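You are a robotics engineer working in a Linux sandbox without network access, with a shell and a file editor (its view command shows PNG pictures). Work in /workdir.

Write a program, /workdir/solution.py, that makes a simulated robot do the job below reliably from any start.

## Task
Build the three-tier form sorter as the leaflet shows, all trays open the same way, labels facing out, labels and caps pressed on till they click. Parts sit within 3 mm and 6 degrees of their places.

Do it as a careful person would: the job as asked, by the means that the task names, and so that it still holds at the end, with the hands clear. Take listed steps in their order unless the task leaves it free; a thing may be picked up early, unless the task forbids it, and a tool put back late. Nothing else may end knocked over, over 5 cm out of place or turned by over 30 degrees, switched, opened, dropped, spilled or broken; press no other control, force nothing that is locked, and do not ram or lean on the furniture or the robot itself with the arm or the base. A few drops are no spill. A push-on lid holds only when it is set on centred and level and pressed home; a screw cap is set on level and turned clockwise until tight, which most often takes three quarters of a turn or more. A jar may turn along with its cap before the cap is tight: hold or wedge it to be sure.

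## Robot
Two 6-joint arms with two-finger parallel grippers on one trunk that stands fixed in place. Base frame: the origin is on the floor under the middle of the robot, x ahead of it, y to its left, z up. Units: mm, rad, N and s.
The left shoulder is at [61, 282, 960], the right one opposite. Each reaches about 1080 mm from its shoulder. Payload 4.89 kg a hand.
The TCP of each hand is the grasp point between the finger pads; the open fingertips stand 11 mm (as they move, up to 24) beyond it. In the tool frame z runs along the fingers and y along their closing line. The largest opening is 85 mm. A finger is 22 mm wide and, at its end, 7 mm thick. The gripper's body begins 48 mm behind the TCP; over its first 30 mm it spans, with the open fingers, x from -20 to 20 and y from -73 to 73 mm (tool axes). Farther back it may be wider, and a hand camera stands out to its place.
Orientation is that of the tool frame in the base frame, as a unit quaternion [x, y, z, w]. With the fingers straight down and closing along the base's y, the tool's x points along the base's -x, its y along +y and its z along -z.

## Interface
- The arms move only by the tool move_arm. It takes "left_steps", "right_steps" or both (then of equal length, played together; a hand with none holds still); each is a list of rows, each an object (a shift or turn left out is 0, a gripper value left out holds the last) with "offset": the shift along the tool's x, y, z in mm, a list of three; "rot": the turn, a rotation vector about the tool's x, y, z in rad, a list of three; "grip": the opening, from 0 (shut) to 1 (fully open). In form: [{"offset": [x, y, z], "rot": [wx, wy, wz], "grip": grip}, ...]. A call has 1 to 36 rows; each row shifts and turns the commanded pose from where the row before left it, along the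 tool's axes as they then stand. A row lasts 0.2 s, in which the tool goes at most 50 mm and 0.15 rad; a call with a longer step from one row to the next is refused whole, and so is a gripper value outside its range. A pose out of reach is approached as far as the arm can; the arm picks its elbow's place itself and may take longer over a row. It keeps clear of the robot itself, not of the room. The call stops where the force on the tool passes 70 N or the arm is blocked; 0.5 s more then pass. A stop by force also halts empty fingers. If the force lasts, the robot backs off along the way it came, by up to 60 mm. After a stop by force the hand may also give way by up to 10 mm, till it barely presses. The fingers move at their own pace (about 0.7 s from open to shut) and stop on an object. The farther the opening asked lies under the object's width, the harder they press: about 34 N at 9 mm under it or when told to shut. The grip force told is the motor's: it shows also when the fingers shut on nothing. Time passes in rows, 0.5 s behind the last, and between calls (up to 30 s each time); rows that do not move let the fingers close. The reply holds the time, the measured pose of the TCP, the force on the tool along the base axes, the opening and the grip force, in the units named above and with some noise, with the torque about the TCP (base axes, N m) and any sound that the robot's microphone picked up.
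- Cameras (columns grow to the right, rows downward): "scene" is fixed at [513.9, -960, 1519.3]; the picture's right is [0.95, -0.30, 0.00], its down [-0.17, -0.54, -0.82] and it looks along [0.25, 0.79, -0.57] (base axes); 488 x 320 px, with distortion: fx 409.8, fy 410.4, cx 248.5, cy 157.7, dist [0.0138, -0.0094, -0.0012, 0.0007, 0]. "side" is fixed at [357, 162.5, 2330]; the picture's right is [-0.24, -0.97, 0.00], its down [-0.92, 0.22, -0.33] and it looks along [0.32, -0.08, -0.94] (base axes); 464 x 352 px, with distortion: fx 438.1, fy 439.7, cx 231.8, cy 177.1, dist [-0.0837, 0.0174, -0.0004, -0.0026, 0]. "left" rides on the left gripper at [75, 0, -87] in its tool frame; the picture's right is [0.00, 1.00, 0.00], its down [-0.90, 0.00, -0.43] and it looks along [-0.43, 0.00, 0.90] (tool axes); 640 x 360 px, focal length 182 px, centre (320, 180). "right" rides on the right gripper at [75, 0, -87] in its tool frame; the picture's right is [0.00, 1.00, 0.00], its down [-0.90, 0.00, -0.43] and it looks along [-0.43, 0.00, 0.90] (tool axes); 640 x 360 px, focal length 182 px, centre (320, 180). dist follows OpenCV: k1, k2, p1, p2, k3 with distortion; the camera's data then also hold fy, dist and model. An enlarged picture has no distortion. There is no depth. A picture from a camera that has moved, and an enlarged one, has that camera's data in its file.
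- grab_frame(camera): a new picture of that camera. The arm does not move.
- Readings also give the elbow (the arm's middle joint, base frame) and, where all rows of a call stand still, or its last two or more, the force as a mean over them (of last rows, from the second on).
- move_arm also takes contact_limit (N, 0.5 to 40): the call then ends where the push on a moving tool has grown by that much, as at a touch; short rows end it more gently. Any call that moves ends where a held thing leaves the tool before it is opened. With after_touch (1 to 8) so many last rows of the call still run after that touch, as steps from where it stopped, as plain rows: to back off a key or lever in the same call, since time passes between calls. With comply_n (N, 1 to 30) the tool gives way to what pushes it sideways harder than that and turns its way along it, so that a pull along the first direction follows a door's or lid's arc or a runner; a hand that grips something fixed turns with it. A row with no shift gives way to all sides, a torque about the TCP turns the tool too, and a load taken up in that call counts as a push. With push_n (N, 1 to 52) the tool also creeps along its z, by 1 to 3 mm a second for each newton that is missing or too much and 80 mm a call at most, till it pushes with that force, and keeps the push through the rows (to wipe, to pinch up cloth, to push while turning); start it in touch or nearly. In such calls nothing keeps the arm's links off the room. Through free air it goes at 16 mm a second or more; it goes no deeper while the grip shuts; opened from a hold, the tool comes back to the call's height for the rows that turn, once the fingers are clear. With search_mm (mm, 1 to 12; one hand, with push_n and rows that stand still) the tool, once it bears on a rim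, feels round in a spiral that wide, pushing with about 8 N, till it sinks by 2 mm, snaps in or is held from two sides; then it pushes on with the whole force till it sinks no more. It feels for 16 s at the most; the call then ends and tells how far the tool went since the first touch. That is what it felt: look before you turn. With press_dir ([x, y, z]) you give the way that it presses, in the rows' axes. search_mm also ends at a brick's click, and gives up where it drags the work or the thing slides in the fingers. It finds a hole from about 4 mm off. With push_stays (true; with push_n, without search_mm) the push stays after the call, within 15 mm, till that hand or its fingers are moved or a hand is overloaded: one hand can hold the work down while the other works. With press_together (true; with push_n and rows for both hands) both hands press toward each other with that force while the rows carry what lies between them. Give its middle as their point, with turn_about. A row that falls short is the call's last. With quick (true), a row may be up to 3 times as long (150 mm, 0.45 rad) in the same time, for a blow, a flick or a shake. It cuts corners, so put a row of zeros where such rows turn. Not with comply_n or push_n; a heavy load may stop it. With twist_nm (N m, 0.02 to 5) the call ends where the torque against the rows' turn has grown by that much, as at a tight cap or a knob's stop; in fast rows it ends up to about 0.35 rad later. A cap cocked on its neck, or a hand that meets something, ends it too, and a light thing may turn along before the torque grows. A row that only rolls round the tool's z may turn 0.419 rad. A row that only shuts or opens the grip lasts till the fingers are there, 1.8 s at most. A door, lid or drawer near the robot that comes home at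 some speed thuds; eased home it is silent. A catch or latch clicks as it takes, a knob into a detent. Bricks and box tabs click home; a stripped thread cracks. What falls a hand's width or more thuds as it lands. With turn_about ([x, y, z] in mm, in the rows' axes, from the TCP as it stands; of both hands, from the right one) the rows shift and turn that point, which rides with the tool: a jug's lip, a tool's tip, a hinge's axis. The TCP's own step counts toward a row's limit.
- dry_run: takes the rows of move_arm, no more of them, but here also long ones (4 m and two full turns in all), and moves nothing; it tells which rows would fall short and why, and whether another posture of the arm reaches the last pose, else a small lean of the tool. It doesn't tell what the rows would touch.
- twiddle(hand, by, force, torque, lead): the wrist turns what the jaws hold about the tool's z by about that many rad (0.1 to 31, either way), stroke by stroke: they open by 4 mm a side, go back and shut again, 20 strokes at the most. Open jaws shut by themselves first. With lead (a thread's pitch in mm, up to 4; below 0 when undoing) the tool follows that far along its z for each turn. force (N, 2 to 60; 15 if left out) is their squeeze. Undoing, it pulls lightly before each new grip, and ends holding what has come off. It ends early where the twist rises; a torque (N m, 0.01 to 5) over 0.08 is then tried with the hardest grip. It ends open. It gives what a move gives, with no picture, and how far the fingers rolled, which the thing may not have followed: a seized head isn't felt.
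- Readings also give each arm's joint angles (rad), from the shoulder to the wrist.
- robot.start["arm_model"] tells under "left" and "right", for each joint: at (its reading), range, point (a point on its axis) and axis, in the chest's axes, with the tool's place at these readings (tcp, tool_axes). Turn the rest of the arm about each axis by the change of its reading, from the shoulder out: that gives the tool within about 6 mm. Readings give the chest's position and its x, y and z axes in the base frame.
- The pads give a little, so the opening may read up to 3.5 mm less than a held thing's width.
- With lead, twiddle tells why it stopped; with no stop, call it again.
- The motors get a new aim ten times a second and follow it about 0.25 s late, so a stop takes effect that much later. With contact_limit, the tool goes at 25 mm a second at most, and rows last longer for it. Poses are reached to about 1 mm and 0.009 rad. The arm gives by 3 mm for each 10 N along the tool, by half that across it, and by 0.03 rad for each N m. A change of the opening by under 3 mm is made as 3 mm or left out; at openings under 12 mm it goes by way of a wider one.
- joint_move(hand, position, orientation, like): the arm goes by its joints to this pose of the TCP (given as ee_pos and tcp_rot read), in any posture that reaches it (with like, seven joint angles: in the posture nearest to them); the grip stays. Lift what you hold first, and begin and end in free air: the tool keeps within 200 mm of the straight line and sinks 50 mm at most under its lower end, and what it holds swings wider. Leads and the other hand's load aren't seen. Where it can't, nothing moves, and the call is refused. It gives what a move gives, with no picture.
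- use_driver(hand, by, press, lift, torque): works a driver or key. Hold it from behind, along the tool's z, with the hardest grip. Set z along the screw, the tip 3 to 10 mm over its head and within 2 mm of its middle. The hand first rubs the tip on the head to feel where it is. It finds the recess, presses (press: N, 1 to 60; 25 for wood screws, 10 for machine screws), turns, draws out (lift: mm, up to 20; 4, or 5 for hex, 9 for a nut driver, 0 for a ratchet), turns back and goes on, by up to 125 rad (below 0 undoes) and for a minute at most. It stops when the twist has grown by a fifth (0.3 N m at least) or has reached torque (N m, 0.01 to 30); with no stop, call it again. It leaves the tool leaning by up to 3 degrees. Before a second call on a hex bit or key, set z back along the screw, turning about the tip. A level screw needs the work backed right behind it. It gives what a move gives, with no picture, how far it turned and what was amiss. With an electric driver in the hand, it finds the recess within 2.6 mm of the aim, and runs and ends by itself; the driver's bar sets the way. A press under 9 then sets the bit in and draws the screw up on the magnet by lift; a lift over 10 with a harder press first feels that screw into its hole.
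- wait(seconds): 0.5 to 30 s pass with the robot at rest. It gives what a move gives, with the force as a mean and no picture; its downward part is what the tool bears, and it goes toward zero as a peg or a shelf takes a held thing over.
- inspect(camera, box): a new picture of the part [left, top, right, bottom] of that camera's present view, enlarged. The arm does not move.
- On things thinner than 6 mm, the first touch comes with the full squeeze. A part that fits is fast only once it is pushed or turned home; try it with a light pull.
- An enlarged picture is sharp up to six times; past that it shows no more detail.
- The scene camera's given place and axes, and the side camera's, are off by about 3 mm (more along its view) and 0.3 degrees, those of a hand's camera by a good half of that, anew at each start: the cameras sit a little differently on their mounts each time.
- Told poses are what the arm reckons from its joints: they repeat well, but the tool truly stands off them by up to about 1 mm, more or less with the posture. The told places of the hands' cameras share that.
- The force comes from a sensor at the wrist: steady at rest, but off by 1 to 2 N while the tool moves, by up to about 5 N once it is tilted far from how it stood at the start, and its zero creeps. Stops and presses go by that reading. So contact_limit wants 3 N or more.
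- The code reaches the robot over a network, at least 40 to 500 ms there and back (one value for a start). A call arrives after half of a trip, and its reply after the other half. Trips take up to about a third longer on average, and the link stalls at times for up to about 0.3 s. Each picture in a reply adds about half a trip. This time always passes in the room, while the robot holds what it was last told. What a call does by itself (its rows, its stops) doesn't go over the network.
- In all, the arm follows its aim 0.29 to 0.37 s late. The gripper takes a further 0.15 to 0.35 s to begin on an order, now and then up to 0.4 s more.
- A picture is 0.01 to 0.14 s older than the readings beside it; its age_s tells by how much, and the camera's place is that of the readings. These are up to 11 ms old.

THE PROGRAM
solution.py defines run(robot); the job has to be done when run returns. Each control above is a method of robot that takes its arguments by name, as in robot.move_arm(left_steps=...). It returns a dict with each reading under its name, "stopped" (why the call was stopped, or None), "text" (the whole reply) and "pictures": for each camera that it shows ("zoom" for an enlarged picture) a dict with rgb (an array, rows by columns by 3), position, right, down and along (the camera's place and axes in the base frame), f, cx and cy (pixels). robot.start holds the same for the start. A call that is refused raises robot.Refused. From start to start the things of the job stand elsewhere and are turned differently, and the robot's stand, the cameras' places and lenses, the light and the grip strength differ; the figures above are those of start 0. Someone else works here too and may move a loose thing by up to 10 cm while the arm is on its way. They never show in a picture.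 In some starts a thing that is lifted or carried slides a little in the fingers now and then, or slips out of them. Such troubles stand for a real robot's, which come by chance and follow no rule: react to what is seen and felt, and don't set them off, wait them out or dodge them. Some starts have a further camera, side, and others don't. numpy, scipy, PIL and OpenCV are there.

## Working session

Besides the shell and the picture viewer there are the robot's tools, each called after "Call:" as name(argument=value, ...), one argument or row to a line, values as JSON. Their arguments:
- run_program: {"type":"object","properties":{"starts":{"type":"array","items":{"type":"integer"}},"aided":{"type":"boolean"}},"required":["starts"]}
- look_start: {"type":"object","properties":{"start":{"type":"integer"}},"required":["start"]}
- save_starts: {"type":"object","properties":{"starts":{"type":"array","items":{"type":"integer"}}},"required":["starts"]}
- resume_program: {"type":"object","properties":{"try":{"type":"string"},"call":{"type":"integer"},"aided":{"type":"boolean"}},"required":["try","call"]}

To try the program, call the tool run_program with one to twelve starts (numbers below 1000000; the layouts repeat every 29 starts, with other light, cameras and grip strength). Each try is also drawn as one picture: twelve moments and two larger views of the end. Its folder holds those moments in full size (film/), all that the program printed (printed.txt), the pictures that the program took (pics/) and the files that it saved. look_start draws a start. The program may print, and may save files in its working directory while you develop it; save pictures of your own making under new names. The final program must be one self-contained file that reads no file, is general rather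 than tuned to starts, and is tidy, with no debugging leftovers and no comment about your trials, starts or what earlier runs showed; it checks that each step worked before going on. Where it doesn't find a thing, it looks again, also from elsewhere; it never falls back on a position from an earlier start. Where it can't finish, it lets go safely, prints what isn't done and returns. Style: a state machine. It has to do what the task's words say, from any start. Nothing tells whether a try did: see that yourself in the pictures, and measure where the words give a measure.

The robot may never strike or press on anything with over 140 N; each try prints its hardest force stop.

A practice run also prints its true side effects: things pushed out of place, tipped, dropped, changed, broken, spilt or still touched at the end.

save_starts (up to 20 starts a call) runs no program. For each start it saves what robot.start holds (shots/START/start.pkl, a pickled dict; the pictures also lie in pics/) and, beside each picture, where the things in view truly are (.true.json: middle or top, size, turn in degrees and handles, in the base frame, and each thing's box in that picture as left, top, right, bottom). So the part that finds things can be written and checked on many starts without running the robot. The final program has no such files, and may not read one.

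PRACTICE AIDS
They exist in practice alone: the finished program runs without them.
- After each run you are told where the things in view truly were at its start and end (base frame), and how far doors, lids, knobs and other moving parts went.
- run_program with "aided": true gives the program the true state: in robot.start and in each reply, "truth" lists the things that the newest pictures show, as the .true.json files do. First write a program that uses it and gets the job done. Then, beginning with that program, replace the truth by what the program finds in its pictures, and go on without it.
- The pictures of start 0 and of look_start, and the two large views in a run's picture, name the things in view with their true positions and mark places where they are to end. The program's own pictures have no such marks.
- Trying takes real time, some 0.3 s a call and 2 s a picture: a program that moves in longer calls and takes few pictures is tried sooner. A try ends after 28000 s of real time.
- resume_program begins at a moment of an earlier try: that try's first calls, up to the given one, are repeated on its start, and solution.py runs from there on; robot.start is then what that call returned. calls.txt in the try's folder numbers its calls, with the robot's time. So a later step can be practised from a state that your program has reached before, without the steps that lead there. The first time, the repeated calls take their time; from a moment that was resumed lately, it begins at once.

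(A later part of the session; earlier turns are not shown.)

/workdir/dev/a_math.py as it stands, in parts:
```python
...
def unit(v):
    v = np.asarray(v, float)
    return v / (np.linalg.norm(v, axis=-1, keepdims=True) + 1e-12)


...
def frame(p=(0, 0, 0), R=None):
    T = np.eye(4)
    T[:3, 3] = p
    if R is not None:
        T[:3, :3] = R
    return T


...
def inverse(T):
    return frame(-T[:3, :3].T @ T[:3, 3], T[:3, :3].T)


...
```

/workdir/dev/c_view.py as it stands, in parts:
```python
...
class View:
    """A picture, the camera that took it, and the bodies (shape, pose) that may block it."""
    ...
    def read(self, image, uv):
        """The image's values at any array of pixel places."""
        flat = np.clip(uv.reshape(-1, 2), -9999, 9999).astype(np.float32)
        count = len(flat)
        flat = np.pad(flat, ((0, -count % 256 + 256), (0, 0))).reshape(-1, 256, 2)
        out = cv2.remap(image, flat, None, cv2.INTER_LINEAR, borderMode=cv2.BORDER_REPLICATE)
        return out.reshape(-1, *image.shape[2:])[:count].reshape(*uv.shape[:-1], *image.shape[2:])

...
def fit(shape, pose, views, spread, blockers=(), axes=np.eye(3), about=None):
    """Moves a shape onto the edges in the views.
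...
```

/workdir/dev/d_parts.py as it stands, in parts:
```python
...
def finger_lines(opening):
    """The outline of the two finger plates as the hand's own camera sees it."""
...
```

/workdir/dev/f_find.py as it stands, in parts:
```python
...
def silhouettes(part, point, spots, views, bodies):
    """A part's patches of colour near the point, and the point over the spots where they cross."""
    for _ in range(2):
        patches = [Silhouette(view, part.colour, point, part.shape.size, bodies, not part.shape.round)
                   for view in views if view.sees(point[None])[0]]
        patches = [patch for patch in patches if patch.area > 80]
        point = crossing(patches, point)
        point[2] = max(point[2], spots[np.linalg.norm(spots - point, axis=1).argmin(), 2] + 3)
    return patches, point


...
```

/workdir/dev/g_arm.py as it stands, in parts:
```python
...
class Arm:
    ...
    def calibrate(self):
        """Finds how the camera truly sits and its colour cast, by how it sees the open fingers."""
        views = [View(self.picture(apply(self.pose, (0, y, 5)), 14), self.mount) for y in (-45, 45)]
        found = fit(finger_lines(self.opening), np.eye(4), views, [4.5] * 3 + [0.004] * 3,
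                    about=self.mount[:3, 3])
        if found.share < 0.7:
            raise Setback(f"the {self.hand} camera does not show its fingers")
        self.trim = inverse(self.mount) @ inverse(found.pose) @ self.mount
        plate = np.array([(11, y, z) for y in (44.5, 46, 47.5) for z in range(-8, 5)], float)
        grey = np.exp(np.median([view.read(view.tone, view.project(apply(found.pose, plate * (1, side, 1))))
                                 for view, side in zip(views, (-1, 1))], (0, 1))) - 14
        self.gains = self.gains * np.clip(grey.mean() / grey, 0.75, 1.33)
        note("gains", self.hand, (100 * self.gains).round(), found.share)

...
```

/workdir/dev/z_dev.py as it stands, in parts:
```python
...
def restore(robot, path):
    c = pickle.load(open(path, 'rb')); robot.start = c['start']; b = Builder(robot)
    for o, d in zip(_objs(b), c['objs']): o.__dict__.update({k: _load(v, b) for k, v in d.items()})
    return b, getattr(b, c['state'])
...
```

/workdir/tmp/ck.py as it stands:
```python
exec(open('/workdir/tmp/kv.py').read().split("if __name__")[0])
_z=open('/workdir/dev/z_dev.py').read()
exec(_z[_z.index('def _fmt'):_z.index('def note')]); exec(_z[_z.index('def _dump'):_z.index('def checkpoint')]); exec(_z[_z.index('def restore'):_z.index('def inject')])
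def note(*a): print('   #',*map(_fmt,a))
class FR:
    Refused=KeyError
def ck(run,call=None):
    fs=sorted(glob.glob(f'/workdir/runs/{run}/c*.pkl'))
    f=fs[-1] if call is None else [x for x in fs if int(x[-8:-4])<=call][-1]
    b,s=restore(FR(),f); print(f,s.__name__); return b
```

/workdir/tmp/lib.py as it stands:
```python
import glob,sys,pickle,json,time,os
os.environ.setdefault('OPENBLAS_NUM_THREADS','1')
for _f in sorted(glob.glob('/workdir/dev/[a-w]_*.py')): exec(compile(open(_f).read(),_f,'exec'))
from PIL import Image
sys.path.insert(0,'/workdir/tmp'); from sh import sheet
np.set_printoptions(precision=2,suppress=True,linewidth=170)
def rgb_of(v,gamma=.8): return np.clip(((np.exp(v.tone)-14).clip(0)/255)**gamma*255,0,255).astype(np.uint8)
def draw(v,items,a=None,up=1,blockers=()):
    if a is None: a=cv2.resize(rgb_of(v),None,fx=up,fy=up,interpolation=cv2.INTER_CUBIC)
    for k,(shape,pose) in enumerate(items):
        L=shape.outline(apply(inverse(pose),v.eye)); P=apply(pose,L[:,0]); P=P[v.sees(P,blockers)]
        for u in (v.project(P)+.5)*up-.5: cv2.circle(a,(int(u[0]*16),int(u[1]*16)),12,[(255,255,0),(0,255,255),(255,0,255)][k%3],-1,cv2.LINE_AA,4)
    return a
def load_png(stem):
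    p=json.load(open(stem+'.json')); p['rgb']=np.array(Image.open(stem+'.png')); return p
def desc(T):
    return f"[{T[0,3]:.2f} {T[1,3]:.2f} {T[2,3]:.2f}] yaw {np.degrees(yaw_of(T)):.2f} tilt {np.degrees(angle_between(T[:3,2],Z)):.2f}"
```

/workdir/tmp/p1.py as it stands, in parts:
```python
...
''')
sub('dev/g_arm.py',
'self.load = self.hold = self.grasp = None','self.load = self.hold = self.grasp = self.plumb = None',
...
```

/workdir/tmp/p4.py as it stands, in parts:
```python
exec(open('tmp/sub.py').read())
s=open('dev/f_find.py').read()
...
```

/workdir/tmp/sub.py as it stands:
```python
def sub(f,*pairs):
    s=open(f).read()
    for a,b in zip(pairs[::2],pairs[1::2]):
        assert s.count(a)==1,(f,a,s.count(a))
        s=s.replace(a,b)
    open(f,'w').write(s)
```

```bash
cd /workdir && cat dev/c_view.py dev/e_kinds.py
```

```text
# ---------------------------------------------------------------- pictures

def told_camera(picture):
    axes = np.column_stack([picture["right"], picture["down"], picture["along"]])
    u, _, vt = np.linalg.svd(axes)
    return frame(picture["position"], u @ vt)


def in_sight(points, eye, bodies):
    """Which points (n, 3) have none of the bodies (shape, pose) between them and the eye."""
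    free = np.ones(len(points), bool)
    way = points - eye
    length = np.einsum("ij,ij->i", way, way) + 1e-9
    for shape, pose in bodies:
        middle = apply(pose, shape.middle) - eye
        miss = middle - way * np.clip(way @ middle / length, 0, 1)[:, None]
        near = free & (np.einsum("ij,ij->i", miss, miss) < shape.size ** 2)
        if near.any():
            back = inverse(pose)
            free[near] = ~shape.hides(apply(back, points[near]), apply(back, eye), 0.05)
    return free


class View:
    """A picture, the camera that took it, and the bodies (shape, pose) that may block it."""

    def __init__(self, picture, camera, blockers=()):
        rgb = np.asarray(picture["rgb"])[..., :3].astype(np.float32)
        self.height, self.width = rgb.shape[:2]
        self.f, self.cx, self.cy = picture["f"], picture["cx"] - 0.5, picture["cy"] - 0.5
        self.move(camera)
        self.blockers = list(blockers)
        self.tone = np.log(cv2.GaussianBlur(rgb, (0, 0), 0.8) + 14.0)
        self.light, self.warmth = self._wood()
        self.masks = {}

    def move(self, camera):
        self.camera, self.eye = camera, camera[:3, 3]

    def _wood(self):
        """The brightness and the warmth (red over blue) of the bare wood."""
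        r, g, b = self.tone[::4, ::4].reshape(-1, 3).T
        wood = (r - b > 0.18) & (r - g > -0.12) & (r - g < 0.35) & (g - b > 0.12) & (g > 4.0)
        if wood.mean() < 0.01:
            return float(np.percentile(g, 75)), 0.45
        return float(np.median(g[wood])), float(np.median((r - b)[wood]))

    def mask(self, colour):
        """The pixels that have a colour, as ones among zeros."""
        if colour not in self.masks:
            r, g, b = cv2.split(self.tone)
            plain = (r - b < 0.45 * self.warmth) & (b - r < 0.38) & (np.abs(2 * g - r - b) < 0.24)
            brightest = np.maximum(np.maximum(r, g), b)
            self.masks[colour] = {
                "red": lambda: (r - g > 0.4) & (r - g > 1.6 * (g - b)),
                "green": lambda: (g - r > 0.17) & (g - b > 0.08),
                "blue": lambda: (b - r > 0.25) & (b - g > 0.08),
                "black": lambda: plain & (g < self.light - 0.3) | (brightest < self.light - 0.95),
                "pale": lambda: plain & (g >= self.light - 0.3),
                "wood": lambda: ((r - b > 0.6 * self.warmth) & (r - g < 0.4) & (g - r < 0.15)
                                 & (g > self.light - 0.8)),
            }[colour]().astype(np.uint8)
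        return self.masks[colour]

    def shows(self, colour, points):
        """Whether the picture has the colour where these points lie."""
        uv = self.project(points)
        return (self.read(self.mask(colour), uv) > 0) & self.inside(uv)

    def project(self, points):
        v = (np.asarray(points, float) - self.eye) @ self.camera[:3, :3]
        depth = np.maximum(v[..., 2], 1e-3)
        return np.stack([self.cx + self.f * v[..., 0] / depth,
                         self.cy + self.f * v[..., 1] / depth], -1)

    def rays(self, uv):
        uv = np.asarray(uv, float)
        v = np.stack([(uv[..., 0] - self.cx) / self.f, (uv[..., 1] - self.cy) / self.f,
                      np.ones(uv.shape[:-1])], -1)
        return unit(v @ self.camera[:3, :3].T)

    def on_level(self, uv, z):
        d = self.rays(uv)
        return self.eye + d * ((z - self.eye[2]) / np.minimum(d[..., 2:], -1e-3))

    def scale(self, point):
        """Pixels to the millimetre at this point."""
        return self.f / max((np.asarray(point) - self.eye) @ self.camera[:3, 2], 30.0)

    def inside(self, uv, border=3):
        return ((uv[..., 0] >= border) & (uv[..., 0] < self.width - border)
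                & (uv[..., 1] >= border) & (uv[..., 1] < self.height - border))

    def sees(self, points, blockers=()):
        """Which points (n, 3) lie in the picture with nothing known in front of them."""
        seen = self.inside(self.project(points))
        seen[seen] = in_sight(points[seen], self.eye, [*self.blockers, *blockers])
        return seen

    def read(self, image, uv):
        """The image's values at any array of pixel places."""
        flat = np.clip(uv.reshape(-1, 2), -9999, 9999).astype(np.float32)
        count = len(flat)
        flat = np.pad(flat, ((0, -count % 256 + 256), (0, 0))).reshape(-1, 256, 2)
        out = cv2.remap(image, flat, None, cv2.INTER_LINEAR, borderMode=cv2.BORDER_REPLICATE)
        return out.reshape(-1, *image.shape[2:])[:count].reshape(*uv.shape[:-1], *image.shape[2:])

    def steps(self, uv, normal, count, spacing):
        """How strongly the colour changes across each point, from -count to count steps."""
        along = spacing * np.arange(-count - 1, count + 2)
        tangent = normal[:, None, ::-1] * (1, -1)
        line = uv[:, None] + along[:, None] * normal[:, None]
        profile = sum(self.read(self.tone, line + k * tangent) for k in (-2, -1, 0, 1, 2)) / 5
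        change = (profile[:, 2:] - profile[:, :-2]) / 2
        light = change.mean(2, keepdims=True)
        return np.sqrt(light[..., 0] ** 2 + 2.5 * ((change - light) ** 2).sum(2))

    def blobs(self, colour, level, width, least, most, known=()):
        """Middles of the patches of a colour that are as wide and as large (mm, mm2) as asked.

        What lies within the outline of a known set of points is left out.
        """
        mask = self.mask(colour).copy()
        for points in known:
            points = points[(points - self.eye) @ self.camera[:3, 2] > 20]
            if len(points) > 2:
                hull = cv2.convexHull(np.clip(self.project(points), -9999, 9999).astype(np.int32))
                cv2.fillConvexPoly(mask, hull, 0)
                cv2.polylines(mask, [hull], True, 0, 1 + int(4 * self.scale(points.mean(0))))
        scale = self.scale(self.on_level((self.width / 2, self.height / 3), level))
        disc = cv2.getStructuringElement(cv2.MORPH_ELLIPSE, (1 + 2 * int(0.4 * width * scale),) * 2)
        _, _, stats, middles = cv2.connectedComponentsWithStats(cv2.morphologyEx(mask, cv2.MORPH_OPEN, disc))
        found = []
        for pixels, uv in zip(stats[1:, cv2.CC_STAT_AREA], middles[1:]):
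            point = self.on_level(uv, level)
            area = pixels * (self.rays(uv) @ self.camera[:3, 2]) / self.scale(point) ** 2
            if least < area < most and self.sees(point[None])[0]:
                found.append(uv)
        return found


# ------------------------------------------------- fitting shapes to edges

Fit = collections.namedtuple("Fit", "pose share count")
EDGE = 0.022
CHANCE = np.random.default_rng(1).uniform(-1, 1, (1500, 6))


def nudged(pose, step, axes, about):
    """The pose shifted by step[:3] and turned by step[3:] round a point, in the given axes."""
    R = turn(axes @ step[3:])
    return frame(about + axes @ step[:3] + R @ (pose[:3, 3] - about), R @ pose[:3, :3])


def edge_table(shape, pose, views, blockers, about, reach, count):
    """For each line point that is seen: how a change of pose moves it, and the edges near it."""
    rates, strengths = [np.zeros((0, 6))], [np.zeros((0, 2 * count + 1))]
    for view in views:
        lines = shape.outline(apply(inverse(pose), view.eye))
        points, along = apply(pose, lines[:, 0]), lines[:, 1] @ pose[:3, :3].T
        seen = view.sees(points, blockers)
        seen &= np.linalg.norm(np.cross(along, unit(points - view.eye)), axis=1) > 0.2
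        if not seen.any():
            continue
        points, uv = points[seen], view.project(points[seen])
        normal = unit(view.project(points + 0.1 * along[seen]) - uv)[:, ::-1] * (1, -1)
        spacing = max(1.0, reach * view.scale(points.mean(0)) / count)
        rate = np.stack([((view.project(points + 0.1 * e) - uv) * normal).sum(1)
                         for e in (X, Y, Z)], 1) / (0.1 * spacing)
        rates.append(np.hstack([rate, np.cross(points - about, rate)]))
        strengths.append(view.steps(uv, normal, count, spacing))
    return np.concatenate(rates), np.concatenate(strengths)


def nearest_edges(strength):
    """Offset and clearness of the likeliest edge in each row of the table."""
    count = strength.shape[1] // 2 - 1
    mid = strength[:, 1:-1]
    peak = (mid >= strength[:, :-2]) & (mid > strength[:, 2:])
    clear = peak * mid ** 2 / (mid ** 2 + EDGE ** 2)
    offsets = np.arange(-count, count + 1)
    best = (clear * np.exp(-0.5 * (offsets / count) ** 2)).argmax(1)
    row = np.arange(len(best))
    a, b, c = (strength[row, best + k] for k in range(3))
    fine = np.clip(0.5 * (a - c) / np.minimum(a - 2 * b + c, -1e-9), -0.5, 0.5)
    return offsets[best] + fine, clear[row, best]


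def best_step(rate, strength, spread):
    """The change of pose within the spread that lays the most lines on edges."""
    count = strength.shape[1] // 2
    thin = slice(None, None, 1 + len(rate) // 500)
    clear = strength[thin] ** 2 / (strength[thin] ** 2 + 4 * EDGE ** 2)
    row, best = np.arange(len(clear)), np.zeros(6)
    for width in (1.0, 0.35, 0.12):
        steps = np.vstack([best, best + width * spread * CHANCE])
        column = np.clip(np.rint(steps @ rate[thin].T) + count, 0, 2 * count).astype(int)
        worth = clear[row, column].mean(1) - 0.004 * ((steps / spread) ** 2).sum(1)
        best = steps[worth.argmax()]
    return best


def fit(shape, pose, views, spread, blockers=(), axes=np.eye(3), about=None):
    """Moves a shape onto the edges in the views.

    The spread tells how far the pose may be off: three shifts and three turns in the given axes.
    The result tells which share of the visible line points, of how many, lies on an edge.
    """
    spread = np.maximum(np.array(spread, float), 1e-6)
    about = apply(pose, shape.middle) if about is None else about
    basis = np.kron(np.eye(2), axes)
    reach = spread[:3].max() + min(shape.size, 100) * spread[3:].max()
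    total = np.zeros(6)

    def table(reach, count):
        rate, strength = edge_table(shape, nudged(pose, total, axes, about), views, blockers,
                                    about + axes @ total[:3], reach, count)
        return rate @ basis, strength

    for share in (1.0, 0.3):
        rate, strength = table(1.3 * share * reach, 16)
        if len(rate) < 8:
            return Fit(pose, 0.0, 0)
        total += best_step(rate, strength, share * spread)
    for count in (5, 4, 3, 3):
        rate, strength = table(0.0, count)
        offset, clear = nearest_edges(strength)
        step = np.zeros(6)
        for _ in range(4):
            weight = clear / (1 + (offset - rate @ step) ** 2 / (0.25 * count) ** 2)
            weight /= 1 + len(rate) / 60
            step = np.linalg.solve((rate.T * weight) @ rate + np.diag(1 / spread ** 2),
                                   (rate.T * weight) @ offset - total / spread ** 2)
        total += step
    on_edge = clear * (np.abs(offset - rate @ step) < 1.2)
    return Fit(nudged(pose, total, axes, about), on_edge.sum() / max(len(rate), 1), len(rate))


# ------------------------------------------- how each kind may be held and laid

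def pinches(shape, middle, closing, ahead, angles, reaches, slides):
    """Tool poses in a part's frame, with the width held and a cost for a poor hold.

    The fingers close along one axis through the middle and point along `ahead`, turned about
    that axis by the angles. Their tips pass the middle by a reach and stand aside by a slide.
    """
    middle, closing = np.array(middle, float), unit(closing)
    run = np.arange(0, 43, 0.1)
    half = run[np.argmax(shape.distance(middle + run[:, None] * closing) > -1e-6)]
    pad = np.array([(x, 0, -z) for x in range(-10, 11, 2) for z in range(1, 36, 2)], float)
    pad[:, 2] += finger_tip(2 * half)
    balls = hand_balls(round(2 * half + 6))
    found = []
    for angle, reach, slide in itertools.product(angles, reaches, slides):
        R = axes_from(turn(closing * math.radians(angle)) @ ahead, closing)
        pose = frame(middle + R @ (slide, 0, reach - finger_tip(2 * half)), R)
        touched = pad[shape.distance(apply(pose, pad + (half - 0.25) * Y)) < 0]
        free = (shape.distance(apply(pose, balls[:, :3])) - balls[:, 3]).min()
        if len(touched) >= 6 and free > 1.5:
            spread = np.linalg.norm(touched - touched.mean(0), axis=1).mean()
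            x, _, z = touched.mean(0)
            cost = 3.5 / spread + 3 / min(11 - abs(x), finger_tip(2 * half) - z) + 0.01 * abs(slide)
            found += [(pose, 2 * half, cost), (pose @ frame(R=turn(Z * np.pi)), 2 * half, cost)]
    return found


class Kind:
    """What like parts share: the shape, the turns that leave it as it was, and the holds.

    A part may be laid down in one of its rests; after a fall it may also stand on a perch.
    The entry tells how far above its seat it first meets its mate.
    """

    def __init__(self, shape, turns, holds, rests, entry, perches=()):
        self.shape, self.entry = shape, entry
        self.turns = np.array([frame(R=R) for R in turns])
        self.holds, self.widths, self.costs = (np.array(column) for column in zip(*holds))
        turned = shape.distance(shape.points @ rests[0].T * (-1, -1, 1) @ rests[0])
        self.period = np.pi if turned.max() < 0.5 else 2 * np.pi
        self.rests, self.perches = ([frame(Z * -(shape.points @ R[2]).min(), R) for R in each]
                                    for each in (rests, perches))


def make_kinds():
    spins = [turn(Z * angle) for angle in np.radians(np.arange(0, 360, 20))]
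    flips = [np.eye(3), turn(X * np.pi), turn(Y * np.pi), turn(Z * np.pi)]
    circle, side = np.arange(0, 360, 11.25), turn(Y * np.pi / 2)
    kinds = {}
    for name, shape in (("tray", PLAIN_TRAY), ("top tray", TOP_TRAY)):
        holds = [hold for y in (-81.5, 81.5) for hold in pinches(
            shape, (0, y, 20), Y, -Z, range(-40, 41, 10), (5, 9), (-16, 0, 16))]
        kinds[name] = Kind(shape, flips[:1], holds, flips[:1], 14)
    holds = [hold for z in (0, 9) for hold in pinches(
        RISER_SHAPE, (0, 0, z), Y, -Z, (0, 15, 30, 40, 45, 50, 60, 75, 90), (0, 4, 9, 14), (-5, -3.5, 0, 3.5, 5))]
    holds += pinches(RISER_SHAPE, (0, 0, 0), Z, X, (0,), (2.5, 4.5), (-6, 0, 6))
    kinds["riser"] = Kind(RISER_SHAPE, spins + [R @ flips[1] for R in spins], holds, [side], 14)
    holds = pinches(CAP_SHAPE, (0, 0, -1), Y, -Z, circle[:17], (1.5, 4, 6.5), (-7, -3.5, 0, 3.5, 7))
    holds += pinches(CAP_SHAPE, (0, 0, -4), Z, X, (0,), (4, 7), (-4, 0, 4))
    kinds["cap"] = Kind(CAP_SHAPE, spins, holds, [side], 8, flips[:2])
    holds = pinches(LABEL_SHAPE, (0, 0, 0), Y, -Z, circle, (-2.2, 0.5, 3.2, 7), (-8, -3, 0, 3, 8))
    for y in (-14, 0, 14):
        holds += pinches(LABEL_SHAPE, (0, y, 0), X, -Z, circle, (1, 6), (0,))
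        holds += pinches(LABEL_SHAPE, (0, y, 0), Z, X, circle, (-1, 3), (-8, 0, 8))
    kinds["label"] = Kind(LABEL_SHAPE, flips[:1], holds, [flips[0], side, side.T], 10)
    holds = [hold for y in (0, 25, 50) for hold in pinches(
        DIVIDER_SHAPE, (0, y, 10), X, -Z, range(-50, 51, 10), (8, 14), (0,))]
    for y in (30, 55):
        holds += pinches(DIVIDER_SHAPE, (0, y, 0), Z, X, range(-45, 46, 15), (0.6, 4, 9), (0,))
    kinds["divider"] = Kind(DIVIDER_SHAPE, flips, holds, [flips[0], side], 33)
    return kinds


class Part:
    """One thing of the kit.

    Its pose is None till it is sighted, and rough till it is sure. A doubtful part has been looked
    at, but it is not clear which way round it lies. A stray one has left the place where it was
    packed. Its homes are the poses in which a hole or a slot would hold it, and its seat is set
    once it is built in.
    """

    def __init__(self, name, kind, colour):
        self.name, self.kind, self.colour = name, kind, colour
        self.shape = kind.shape
        self.pose = self.seat = None
        self.sure = self.doubtful = self.stray = self.laid_out = self.clicked = False
        self.last_seen, self.homes = None, {}

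    def lose(self):
        self.pose, self.sure = None, False

    def offsets(self, goal):
        """How each of its points stands off its place at the goal, were it turned the nearest way."""
        poses = goal @ self.kind.turns
        nearest = poses[np.einsum("nij,ij->n", poses[:, :3, :3], self.pose[:3, :3]).argmax()]
        points = self.shape.points * (Z if self.shape.round else 1)
        return apply(self.pose, points) - apply(nearest, points)
```

```bash
cd /workdir && ls tmp | head -80; ls runs/025_start45 | head -30; ls runs/025_start45/pics | head -20; head -30 runs/025_start45/log.txt | cut -c1-200; cat tmp/kv.py | head -40; grep -n "def finger_lines" -A14 dev/d_parts.py
```

```text
a.png
b.png
ba.pkl
ba.py
c.py
ck.py
fake.py
fing.py
hit.pkl
hs.py
k.py
kv.py
lg.sh
lib.py
m1.py
meas.py
mont.py
mount.pkl
o.txt
o0.txt
o1.txt
ortho.py
p1.py
p2.py
p3.py
p4.py
reach.py
sh.py
sheet.py
side_0.png
side_12.png
side_18.png
side_24.png
side_6.png
sub.py
t.py
t1.py
t10.py
t11.py
t12.py
t13.py
t14.py
t15.py
t16.py
t17.py
t18.py
t19.py
t2.py
t20.py
t21.py
t22.py
t23.py
t24.py
t25.py
t25_0.pkl
t25_1.pkl
t26.py
t27.py
t28.py
t29.py
t3.py
t4.py
t5.py
t6.py
t7.py
t8.py
t9.py
tr.py
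tri.py
x1.py
x2.py
x3.py
x4.py
x5.py
c0000.pkl
c0004.pkl
c0008.pkl
c0012.pkl
c0016.pkl
c0020.pkl
c0024.pkl
c0028.pkl
c0032.pkl
c0036.pkl
c0067.pkl
c0073.pkl
c0079.pkl
c0083.pkl
c0087.pkl
c0094.pkl
c0096.pkl
c0099.pkl
c0103.pkl
c0104.pkl
c0111.pkl
c0118.pkl
c0121.pkl
c0124.pkl
c0128.pkl
c0129.pkl
c0137.pkl
c0139.pkl
c0142.pkl
c0146.pkl
000_left.json
000_left.png
000_right.json
000_right.png
000_scene.json
000_scene.png
000_side.json
000_side.png
003_zoom.json
003_zoom.png
004_zoom.json
004_zoom.png
008_zoom.json
008_zoom.png
009_zoom.json
009_zoom.png
013_zoom.json
013_zoom.png
014_zoom.json
014_zoom.png
   0 == survey t=0 cpu=1
   4 SETBACK the left camera does not show its fingers
   4 == recover t=5 cpu=1
   4 == survey t=5 cpu=1
   8 SETBACK the left camera does not show its fingers
   8 == recover t=9 cpu=1
   8 == survey t=9 cpu=1
  12 SETBACK the left camera does not show its fingers
  12 == recover t=14 cpu=1
  12 == survey t=14 cpu=1
  16 SETBACK the left camera does not show its fingers
  16 == recover t=18 cpu=1
  16 == survey t=18 cpu=1
  20 SETBACK the left camera does not show its fingers
  20 == recover t=23 cpu=2
  20 == survey t=23 cpu=2
  24 SETBACK the left camera does not show its fingers
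  24 == recover t=28 cpu=2
  24 == survey t=28 cpu=2
  28 SETBACK the left camera does not show its fingers
  28 == recover t=32 cpu=2
  28 == survey t=32 cpu=2
  32 SETBACK the left camera does not show its fingers
  32 == recover t=37 cpu=2
  32 == survey t=37 cpu=2
  36 SETBACK the left camera does not show its fingers
  36 == recover t=42 cpu=2
  36 == survey t=42 cpu=2
  40 gains left [98.0 99.0 103.0] 0.99
  42 gains right [108.0 96.0 96.0] 0.97
exec(open('/workdir/tmp/fake.py').read())
def note(*a): pass
def keep(*a,**k): pass
def _shape(b):
    s=Shape.__new__(Shape); s.__dict__.update(b[0]); return (s,b[1])
def kload(f):
    k=pickle.load(open(f,'rb'))
    k['views']=[View(dict(v,rgb=cv2.imdecode(v['jpg'],1)),v['camera'],[_shape(b) for b in v['blockers']]) for v in k['views']]
    k['bodies']=[_shape(b) for b in k['bodies']]; return k
def shape_of(name):
    return {'label':LABEL_SHAPE,'cap':CAP_SHAPE,'riser':RISER_SHAPE,'divider':DIVIDER_SHAPE,'tray':TOP_TRAY if 'red' in name else PLAIN_TRAY}[name.split()[-1]]
def kims(f,crop=False):
    k=kload(f); out=[]
    for v in k['views']:
        a=draw(v,[(shape_of(k['part']),k['pose'])] if k['pose'] is not None else [],blockers=k['bodies'])
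        cv2.putText(a,f.split('/')[-2][4:]+' '+os.path.basename(f)[:-4],(135 if crop else 3,14),0,.5,(255,255,255),1)
        out.append(a[:,130:510] if crop else a)
    return out
if __name__=='__main__':
    a=sys.argv[1:]; crop=a[0]=='-c'; a=a[crop:]
    sheet([i for f in a for i in kims(f,crop)],'tmp/a.png',5 if crop else 3,320 if crop else 533)
53:def finger_lines(opening):
54-    """The outline of the two finger plates as the hand's own camera sees it."""
55-    tip, paths = finger_tip(opening), []
56-    for side in (-1, 1):
57-        y, back = side * opening / 2, side * (opening / 2 + 6.5)
58-        paths += [[(-11, y, tip - 24), (-11, y, tip - 8)], [(-4, y, tip), (4, y, tip)],
59-                  [(10.15, y + side, tip - 2.2), (10.15, back - side, tip - 2.2)],
60-                  [(11, back, tip - 15), (11, back, tip - 7)],
61-                  [(11, y + 2.5 * side, tip - 37.5), (11, back - 0.5 * side, tip - 37.5)]]
62-    return Shape(paths=paths, pitch=1.0)
63-
64-
65-@functools.lru_cache(maxsize=None)
66-def hand_shape(opening):
67-    """What the hand hides from a camera."""
```

```bash
cd /workdir && cat tmp/fake.py | head -40; cat runs/025_start45/pics/003_zoom.json; head -8 runs/025_start45/calls.txt | cut -c1-200; grep -h gains runs/02[2-5]*/log.txt | awk '{print $NF}' | sort | uniq -c
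```

```text
exec(open('/workdir/tmp/lib.py').read())
class FakeRobot:
    def __init__(s,n): s.start=pickle.load(open(f'/workdir/shots/{n}/start.pkl','rb'))
def truth(n):
    T={}
    for f in glob.glob(f'/workdir/shots/{n}/pics/*.true.json'):
        for t in json.load(open(f))['things']: T[(t['name'],tuple(t['centre']))]=t
    return list(T.values())
def why(pl,p,pose=None):
    b=pl.bench; k=p.kind; B=b.obstacles(p); pose=p.pose if pose is None else pose
    tools=((pose@k.turns)[:,None]@k.holds).reshape(-1,4,4); W=np.tile(np.rint(k.widths),len(k.turns))
    h=pl.hand_costs(tools,W,B,SPARE); h0=pl.hand_costs(tools,W,b.ground[:1],SPARE); print('   hand ok',np.isfinite(h).sum(),'table only',np.isfinite(h0).sum(),'in table frame',(inverse(b.table)@pose)[:3,3].round())
    for a in pl.arms:
        q,room=a.kinematics.solve(tools); ok=np.isfinite(h0)&(room>.04)
        print('   ',a.hand,'reach',ok.sum(),'and hand',(ok&np.isfinite(h)).sum())
        for j,(sh,P) in enumerate(B):
            if ok.any():
                n1=(clearance(*a.link_balls(q[ok]),[(sh,P)],30.)<=0).sum(); n2=(~np.isfinite(pl.hand_costs(tools[ok],W[ok],[(sh,P)],SPARE))).sum()
                if n1 or n2: print('      body',j,apply(P,sh.middle).round(),round(sh.size),'links',n1,'hand',n2)
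def why2(pl,p,goal):
    b=pl.bench; k=p.kind; B=b.obstacles(p)
    c,t=pl.hold_costs(k,p.pose,k.holds,k.widths,B); ok=np.isfinite(c); print('   first',ok.sum(1))
    C=np.array([pl.hold_costs(k,s,k.holds,k.widths,B)[0] for s in pl.stages(p)]); L=pl.hold_costs(k,goal,k.holds,k.widths,B)[0]
    print('   last',np.isfinite(L).sum(1),'stage&first',np.isfinite(C+c).any((1,2)).reshape(3,-1,12).sum(2).tolist(),'stage&last',np.isfinite(C+L).any((1,2)).reshape(3,-1,12).sum(2).tolist())
{"position": [519.2, 230.2, 1107.5], "right": [0.0009, 1.0, 0.0031], "down": [0.6999, -0.0028, 0.7142], "along": [0.7142, 0.0016, -0.6999], "f": 1091.1, "cx": 743.0, "cy": -75.6, "age_s": 0.021}1 2.5 s move_arm
2 4.6 s move_arm
3 4.8 s inspect
4 5.0 s inspect
5 7.2 s move_arm
6 9.2 s move_arm
7 9.4 s inspect
8 9.7 s inspect
      1 0.81
      1 0.89
      1 0.90
      1 0.94
      4 0.95
      6 0.96
     19 0.97
      6 0.98
      8 0.99
      1 1.00
```

```bash
cd /workdir && cat tmp/lib.py | head -30; cat > tmp/t30.py <<'E'
exec(open('/workdir/tmp/ck.py').read())
def load(run):
    b=restore(FR(),f'{run}/c0000.pkl')[0]
    zs=sorted(glob.glob(run+'/pics/*_zoom.json'))[:4]
    out=[]
    for arm,fs in zip(b.arms,(zs[:2],zs[2:])):
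        if 'start45' in run and arm.hand=='right': continue
        vs=[]
        for f in fs:
            p=json.load(open(f)); p['rgb']=cv2.imread(f[:-4]+'png')[...,::-1]; vs.append(p)
        out.append((arm,vs))
    return out
def old(arm,vs,mount):
    return fit(finger_lines(85.2),np.eye(4),[View(p,mount) for p in vs],[4.5]*3+[.004]*3,about=mount[:3,3])
def new(arm,vs,mount):
    views=[View(p,mount) for p in vs]; L=finger_lines(85.2)
    starts=[frame(5*s*a) for a in mount[:3,:3].T for s in (-1,1)]+[np.eye(4)]
    return max((fit(L,g,views,[4.5]*3+[.004]*3,about=mount[:3,3]) for g in starts),key=lambda e:e.share)
rng=np.random.default_rng(0)
for run in sorted(glob.glob('runs/02[25]_start*')):
    for arm,vs in load(run):
        a=old(arm,vs,arm.mount); n=new(arm,vs,arm.mount)
        cam=lambda f,m:(inverse(f.pose)@m)
        s=f"{run[5:]:12s} {arm.hand:5s} old {a.share:.2f} new {n.share:.2f} off {(inverse(arm.mount)@cam(n,arm.mount))[:3,3].round(1)} d {np.linalg.norm((cam(a,arm.mount)-cam(n,arm.mount))[:3,3]):.2f} |"
        for k in range(3):
            m=arm.mount.copy(); m[:3,3]=cam(n,arm.mount)[:3,3]+m[:3,:3]@(unit(rng.normal(size=3)*(1,1,2))*9)
            o=old(arm,vs,m); w=new(arm,vs,m)
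            s+=f" {o.share:.2f}/{w.share:.2f} {np.linalg.norm((cam(w,m)-cam(n,arm.mount))[:3,3]):.2f}"
        print(s)
E
time python3 tmp/t30.py
```

```text
import glob,sys,pickle,json,time,os
os.environ.setdefault('OPENBLAS_NUM_THREADS','1')
for _f in sorted(glob.glob('/workdir/dev/[a-w]_*.py')): exec(compile(open(_f).read(),_f,'exec'))
from PIL import Image
sys.path.insert(0,'/workdir/tmp'); from sh import sheet
np.set_printoptions(precision=2,suppress=True,linewidth=170)
def rgb_of(v,gamma=.8): return np.clip(((np.exp(v.tone)-14).clip(0)/255)**gamma*255,0,255).astype(np.uint8)
def draw(v,items,a=None,up=1,blockers=()):
    if a is None: a=cv2.resize(rgb_of(v),None,fx=up,fy=up,interpolation=cv2.INTER_CUBIC)
    for k,(shape,pose) in enumerate(items):
        L=shape.outline(apply(inverse(pose),v.eye)); P=apply(pose,L[:,0]); P=P[v.sees(P,blockers)]
        for u in (v.project(P)+.5)*up-.5: cv2.circle(a,(int(u[0]*16),int(u[1]*16)),12,[(255,255,0),(0,255,255),(255,0,255)][k%3],-1,cv2.LINE_AA,4)
    return a
def load_png(stem):
    p=json.load(open(stem+'.json')); p['rgb']=np.array(Image.open(stem+'.png')); return p
def desc(T):
    return f"[{T[0,3]:.2f} {T[1,3]:.2f} {T[2,3]:.2f}] yaw {np.degrees(yaw_of(T)):.2f} tilt {np.degrees(angle_between(T[:3,2],Z)):.2f}"
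022_start13  left  old 0.94 new 0.94 off [-0.3 -0.1  2.9] d 0.01 | 0.39/0.94 0.02 0.38/0.94 0.03 0.58/0.94 0.06
022_start13  right old 0.97 new 0.97 off [0.1 0.2 1.6] d 0.05 | 0.32/0.97 0.02 0.47/0.47 7.15 0.47/0.97 0.04
022_start14  left  old 0.90 new 0.90 off [-1.9  1.  -0. ] d 0.00 | 0.53/0.90 0.04 0.64/0.90 0.01 0.53/0.90 0.05
022_start14  right old 0.98 new 0.98 off [-2.3 -1.6  1.9] d 0.05 | 0.51/0.98 0.06 0.32/0.98 0.07 0.44/0.98 0.04
022_start16  left  old 0.96 new 0.96 off [ 0.8 -0.6  1. ] d 0.01 | 0.96/0.96 0.03 0.41/0.96 0.05 0.35/0.96 0.04
022_start16  right old 0.97 new 0.97 off [ 0.   1.3 -1.8] d 0.06 | 0.97/0.97 0.04 0.35/0.82 0.54 0.40/0.97 0.01
022_start17  left  old 0.92 new 0.92 off [-0.5 -1.3  0.3] d 0.06 | 0.31/0.92 0.09 0.59/0.92 0.02 0.47/0.92 0.07
022_start17  right old 0.98 new 0.98 off [-0.3 -0.2 -0.6] d 0.05 | 0.56/0.98 0.01 0.47/0.56 16.89 0.53/0.98 0.02
022_start19  left  old 0.85 new 0.88 off [-0.2 -1.2 -0.7] d 0.02 | 0.49/0.85 0.04 0.47/0.85 0.07 0.23/0.85 0.01
022_start19  right old 1.00 new 1.00 off [ 0.7 -1.1  3.3] d 0.05 | 0.41/1.00 0.07 0.50/0.53 2.96 0.45/1.00 0.02
022_start20  left  old 0.97 new 0.97 off [0.  0.6 0.8] d 0.05 | 0.33/0.97 0.09 0.97/0.97 0.02 0.44/0.97 0.06
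022_start20  right old 0.96 new 0.97 off [-0.1 -2.4  2.9] d 0.05 | 0.97/0.97 0.03 0.41/0.96 0.07 0.49/0.60 7.32
022_start22  left  old 0.96 new 0.96 off [ 1.8 -1.1  0.2] d 0.05 | 0.51/0.96 0.07 0.41/0.96 0.01 0.41/0.96 0.02
022_start22  right old 0.99 new 0.99 off [ 1.7 -3.9 -0.1] d 0.00 | 0.50/0.99 0.06 0.64/0.99 0.04 0.52/0.68 2.31
022_start24  left  old 0.95 new 0.95 off [-0.1 -0.4  0.8] d 0.06 | 0.43/0.44 7.15 0.49/0.95 0.07 0.44/0.95 0.03
022_start24  right old 0.98 new 0.98 off [ 1.4 -1.3 -2.4] d 0.00 | 0.47/0.98 0.01 0.29/0.98 0.02 0.47/0.98 0.06
022_start25  left  old 0.97 new 0.97 off [0.6 0.5 1.5] d 0.01 | 0.97/0.97 0.01 0.31/0.97 0.01 0.46/0.97 0.01
022_start25  right old 0.99 new 0.99 off [ 0.8 -1.9  1.7] d 0.05 | 0.50/0.99 0.04 0.55/0.99 0.04 0.32/0.99 0.06
022_start26  left  old 0.96 new 0.96 off [-1.6 -0.1  2.2] d 0.00 | 0.43/0.96 0.04 0.51/0.96 0.02 0.96/0.96 0.04
022_start26  right old 0.97 new 0.97 off [-1.4 -1.6 -5.5] d 0.01 | 0.33/0.97 0.02 0.48/0.97 0.01 0.46/0.97 0.03
022_start27  left  old 0.97 new 0.97 off [-1.1 -0.6  3.4] d 0.00 | 0.45/0.97 0.02 0.39/0.97 0.03 0.48/0.97 0.04
022_start27  right old 0.97 new 0.97 off [ 0.3 -1.9 -3.8] d 0.00 | 0.57/0.66 4.24 0.49/0.97 0.03 0.49/0.57 7.37
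022_start28  left  old 0.97 new 0.97 off [-0.5 -1.1  2. ] d 0.01 | 0.52/0.97 0.04 0.53/0.62 7.34 0.52/0.97 0.02
022_start28  right old 0.97 new 0.97 off [-0.1  0.5  1.8] d 0.01 | 0.55/0.97 0.04 0.27/0.97 0.01 0.48/0.97 0.04
025_start25  left  old 0.96 new 0.96 off [0.7 0.5 1.5] d 0.01 | 0.42/0.96 0.02 0.42/0.96 0.01 0.33/0.96 0.03
025_start25  right old 0.99 new 0.99 off [ 0.8 -1.9  1.7] d 0.05 | 0.41/0.99 0.09 0.65/0.67 7.39 0.47/0.99 0.04
025_start28  left  old 0.95 new 0.95 off [-0.5 -1.1  2. ] d 0.05 | 0.52/0.95 0.09 0.62/0.95 0.08 0.47/0.95 0.01
025_start28  right old 0.99 new 0.99 off [-0.1  0.5  1.8] d 0.01 | 0.45/0.99 0.02 0.26/0.99 0.01 0.35/0.99 0.04
025_start30  left  old 0.97 new 0.97 off [ 0.1 -1.7  4.4] d 0.06 | 0.52/0.97 0.14 0.51/0.97 0.13 0.41/0.97 0.03
025_start30  right old 0.99 new 0.99 off [ 0.  -3.   0.4] d 0.01 | 0.64/0.99 0.04 0.47/0.99 0.04 0.47/0.64 7.49
025_start32  left  old 0.96 new 0.96 off [-0.8  1.4  0. ] d 0.02 | 0.41/0.96 0.02 0.26/0.96 0.04 0.50/0.96 0.02
025_start32  right old 0.98 new 0.98 off [-1.5 -0.9 -2.7] d 0.05 | 0.32/0.98 0.06 0.47/0.98 0.03 0.47/0.98 0.04
025_start35  left  old 0.97 new 0.97 off [-3.   0.1 -2.5] d 0.00 | 0.28/0.97 0.05 0.40/0.97 0.04 0.31/0.97 0.05
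025_start35  right old 0.97 new 0.97 off [-0.2 -2.1 -0.8] d 0.00 | 0.44/0.97 0.01 0.36/0.97 0.01 0.33/0.97 0.04
025_start45  left  old 0.97 new 0.97 off [-0.6 -2.2  6.1] d 0.00 | 0.65/0.97 0.08 0.45/0.97 0.06 0.46/0.97 0.06
025_start49  left  old 0.97 new 0.97 off [-0.7  0.5  2. ] d 0.00 | 0.54/0.97 0.01 0.43/0.52 13.85 0.97/0.97 0.05
025_start49  right old 0.98 new 0.99 off [ 1.7 -0.2 -0.7] d 0.05 | 0.50/0.99 0.01 0.44/0.52 7.26 0.51/0.99 0.02
025_start52  left  old 0.95 new 0.95 off [-0.5 -0.4  2.5] d 0.05 | 0.57/0.95 0.02 0.37/0.95 0.06 0.26/0.95 0.02
025_start52  right old 0.97 new 0.97 off [1.6 0.2 4.1] d 0.00 | 0.38/0.97 0.05 0.37/0.97 0.02 0.39/0.97 0.06
025_start58  left  old 0.97 new 0.97 off [0.8 0.  1.6] d 0.02 | 0.46/0.55 3.87 0.44/0.97 0.05 0.37/0.97 0.04
025_start58  right old 0.99 new 0.99 off [ 1.6  0.4 -0.2] d 0.00 | 0.46/0.99 0.02 0.38/0.99 0.01 0.47/0.99 0.02
025_start60  left  old 0.97 new 0.97 off [-0.  -0.3  0.2] d 0.05 | 0.59/0.59 0.73 0.26/0.97 0.07 0.40/0.97 0.02
025_start60  right old 0.98 new 0.98 off [ 1.4 -1.3 -4.6] d 0.00 | 0.48/0.98 0.03 0.39/0.98 0.02 0.48/0.98 0.02
025_start67  left  old 0.97 new 0.97 off [ 1.2 -0.2  3.1] d 0.00 | 0.97/0.97 0.03 0.37/0.57 8.58 0.31/0.97 0.01
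025_start67  right old 0.98 new 0.98 off [ 1.  -1.7 -1.6] d 0.05 | 0.56/0.98 0.03 0.61/0.98 0.02 0.42/0.98 0.07
025_start73  left  old 0.95 new 0.95 off [1.  0.7 0.7] d 0.01 | 0.95/0.95 0.05 0.30/0.95 0.02 0.45/0.95 0.03
025_start73  right old 0.99 new 0.99 off [ 2.3 -0.2  1.2] d 0.05 | 0.58/0.99 0.08 0.34/0.99 0.03 0.45/0.99 0.07
real	0m41.061s
user	0m39.330s
sys	0m1.344s
```

```bash
cd /workdir && python3 - <<'E'
exec(open('tmp/sub.py').read())
sub('dev/g_arm.py','''        found = fit(finger_lines(self.opening), np.eye(4), views, [4.5] * 3 + [0.004] * 3,
                    about=self.mount[:3, 3])
''','''        fingers, spread = finger_lines(self.opening), [4.5] * 3 + [0.004] * 3
        found = max((fit(fingers, frame(self.mount[:3, :3] @ offset), views, spread, about=self.mount[:3, 3])
                     for offset in itertools.product((0, -4, 4), (0, -4, 4), (0, -6, 6))),
                    key=lambda each: each.share)
''')
sub('tmp/t30.py',"starts=[frame(5*s*a) for a in mount[:3,:3].T for s in (-1,1)]+[np.eye(4)]","starts=[frame(mount[:3,:3]@o) for o in itertools.product((0, -4, 4), (0, -4, 4), (0, -6, 6))]","range(3):","range(2):")
E
time python3 tmp/t30.py | awk '{print $1,$2,$6,$(NF-5),$(NF-3),$(NF-2),$(NF-1),$NF}' | awk '$4>0.15||$6>0.2||$8>0.2||$3<0.85'
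```

```text
real	1m17.511s
user	1m16.018s
sys	0m0.999s
```

```bash
cd /workdir && cat tmp/lg.sh; grep -n SETBACK runs/025_start67/log.txt | head -5 | cut -c1-250; grep -n SETBACK runs/025_start58/log.txt | head -5| cut -c1-250; grep -n "move .* tray" runs/025_start{67,58,25,28}/log.txt | grep -v "riser\|cap" | cut -c1-260
```

```text
#!/bin/bash
# lg.sh run from to
awk -v a=$2 -v b=$3 '$1>=a && $1<=b' /workdir/runs/$1/log.txt | grep -v "force on the tool changed by" | sed -e 's/ cpu=[0-9]*//' -e 's/; the commanded pose.*//' -e 's/  */ /g' | cut -c1-${4:-190}
145: 158 SETBACK the left arm fell short: None
150: 163 SETBACK the left arm fell short: None
156: 172 SETBACK the left arm fell short: None
161: 177 SETBACK the left arm fell short: None
166: 182 SETBACK the left arm fell short: None
293: 321 SETBACK the right arm fell short: None
298: 326 SETBACK the right arm fell short: None
304: 335 SETBACK the right arm fell short: None
runs/025_start67/log.txt:138: 147 move green tray left 0.71 3.00 True <824.3 221.4 783.3 x[-1.    0.07  0.  ] z[-0. -0. -1.]> <832.6 -101.9 816.0 x[1.   0.07 0.  ] z[0. 0. 1.]>
runs/025_start67/log.txt:183: 197 move green tray left 0.72 3.00 True <824.7 220.8 781.9 x[-1.    0.08  0.  ] z[-0.  0. -1.]> <832.2 -102.0 816.0 x[1.   0.07 0.  ] z[0. 0. 1.]>
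runs/025_start67/log.txt:228: 248 move green tray left 0.72 3.00 True <824.9 220.1 781.8 x[-1.    0.08  0.  ] z[-0.  0. -1.]> <832.0 -102.1 816.0 x[1.   0.07 0.  ] z[0. 0. 1.]>
runs/025_start58/log.txt:150: 163 move green tray left 0.71 3.00 True <822.4 369.5 782.7 x[-1.    0.05  0.  ] z[-0.  0. -1.]> <830.8 49.6 816.0 x[ 0.99 -0.11  0.  ] z[0. 0. 1.]>
runs/025_start58/log.txt:286: 311 move red tray right 0.71 3.00 True <783.7 -274.3 782.8 x[-1.   -0.04  0.  ] z[-0. -0. -1.]> <830.7 49.8 892.0 x[ 0.99 -0.12  0.  ] z[0. 0. 1.]>
runs/025_start25/log.txt:149: 159 move green tray left 0.71 3.00 True <804.7 409.5 782.6 x[-0.98 -0.18  0.  ] z[-0.  0. -1.]> <843.8 94.1 816.0 x[1.   0.07 0.  ] z[0. 0. 1.]>
runs/025_start25/log.txt:277: 302 move red tray right 0.84 3.00 True <838.8 -223.6 782.9 x[-0.98  0.01 -0.17] z[ 0.17 -0.   -0.98]> <844.3 93.8 892.0 x[1.   0.07 0.  ] z[0. 0. 1.]>
runs/025_start28/log.txt:129: 133 move green tray left 0.71 3.00 True <839.4 361.6 782.4 x[-1.   -0.07  0.  ] z[-0.  0. -1.]> <883.3 46.6 816.0 x[1.   0.07 0.  ] z[0. 0. 1.]>
runs/025_start28/log.txt:258: 273 move red tray right 1.00 3.00 True <860.0 -262.2 783.2 x[-0.98 -0.08 -0.17] z[ 0.17  0.01 -0.98]> <883.3 46.1 892.0 x[1.   0.07 0.  ] z[0. 0. 1.]>
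```

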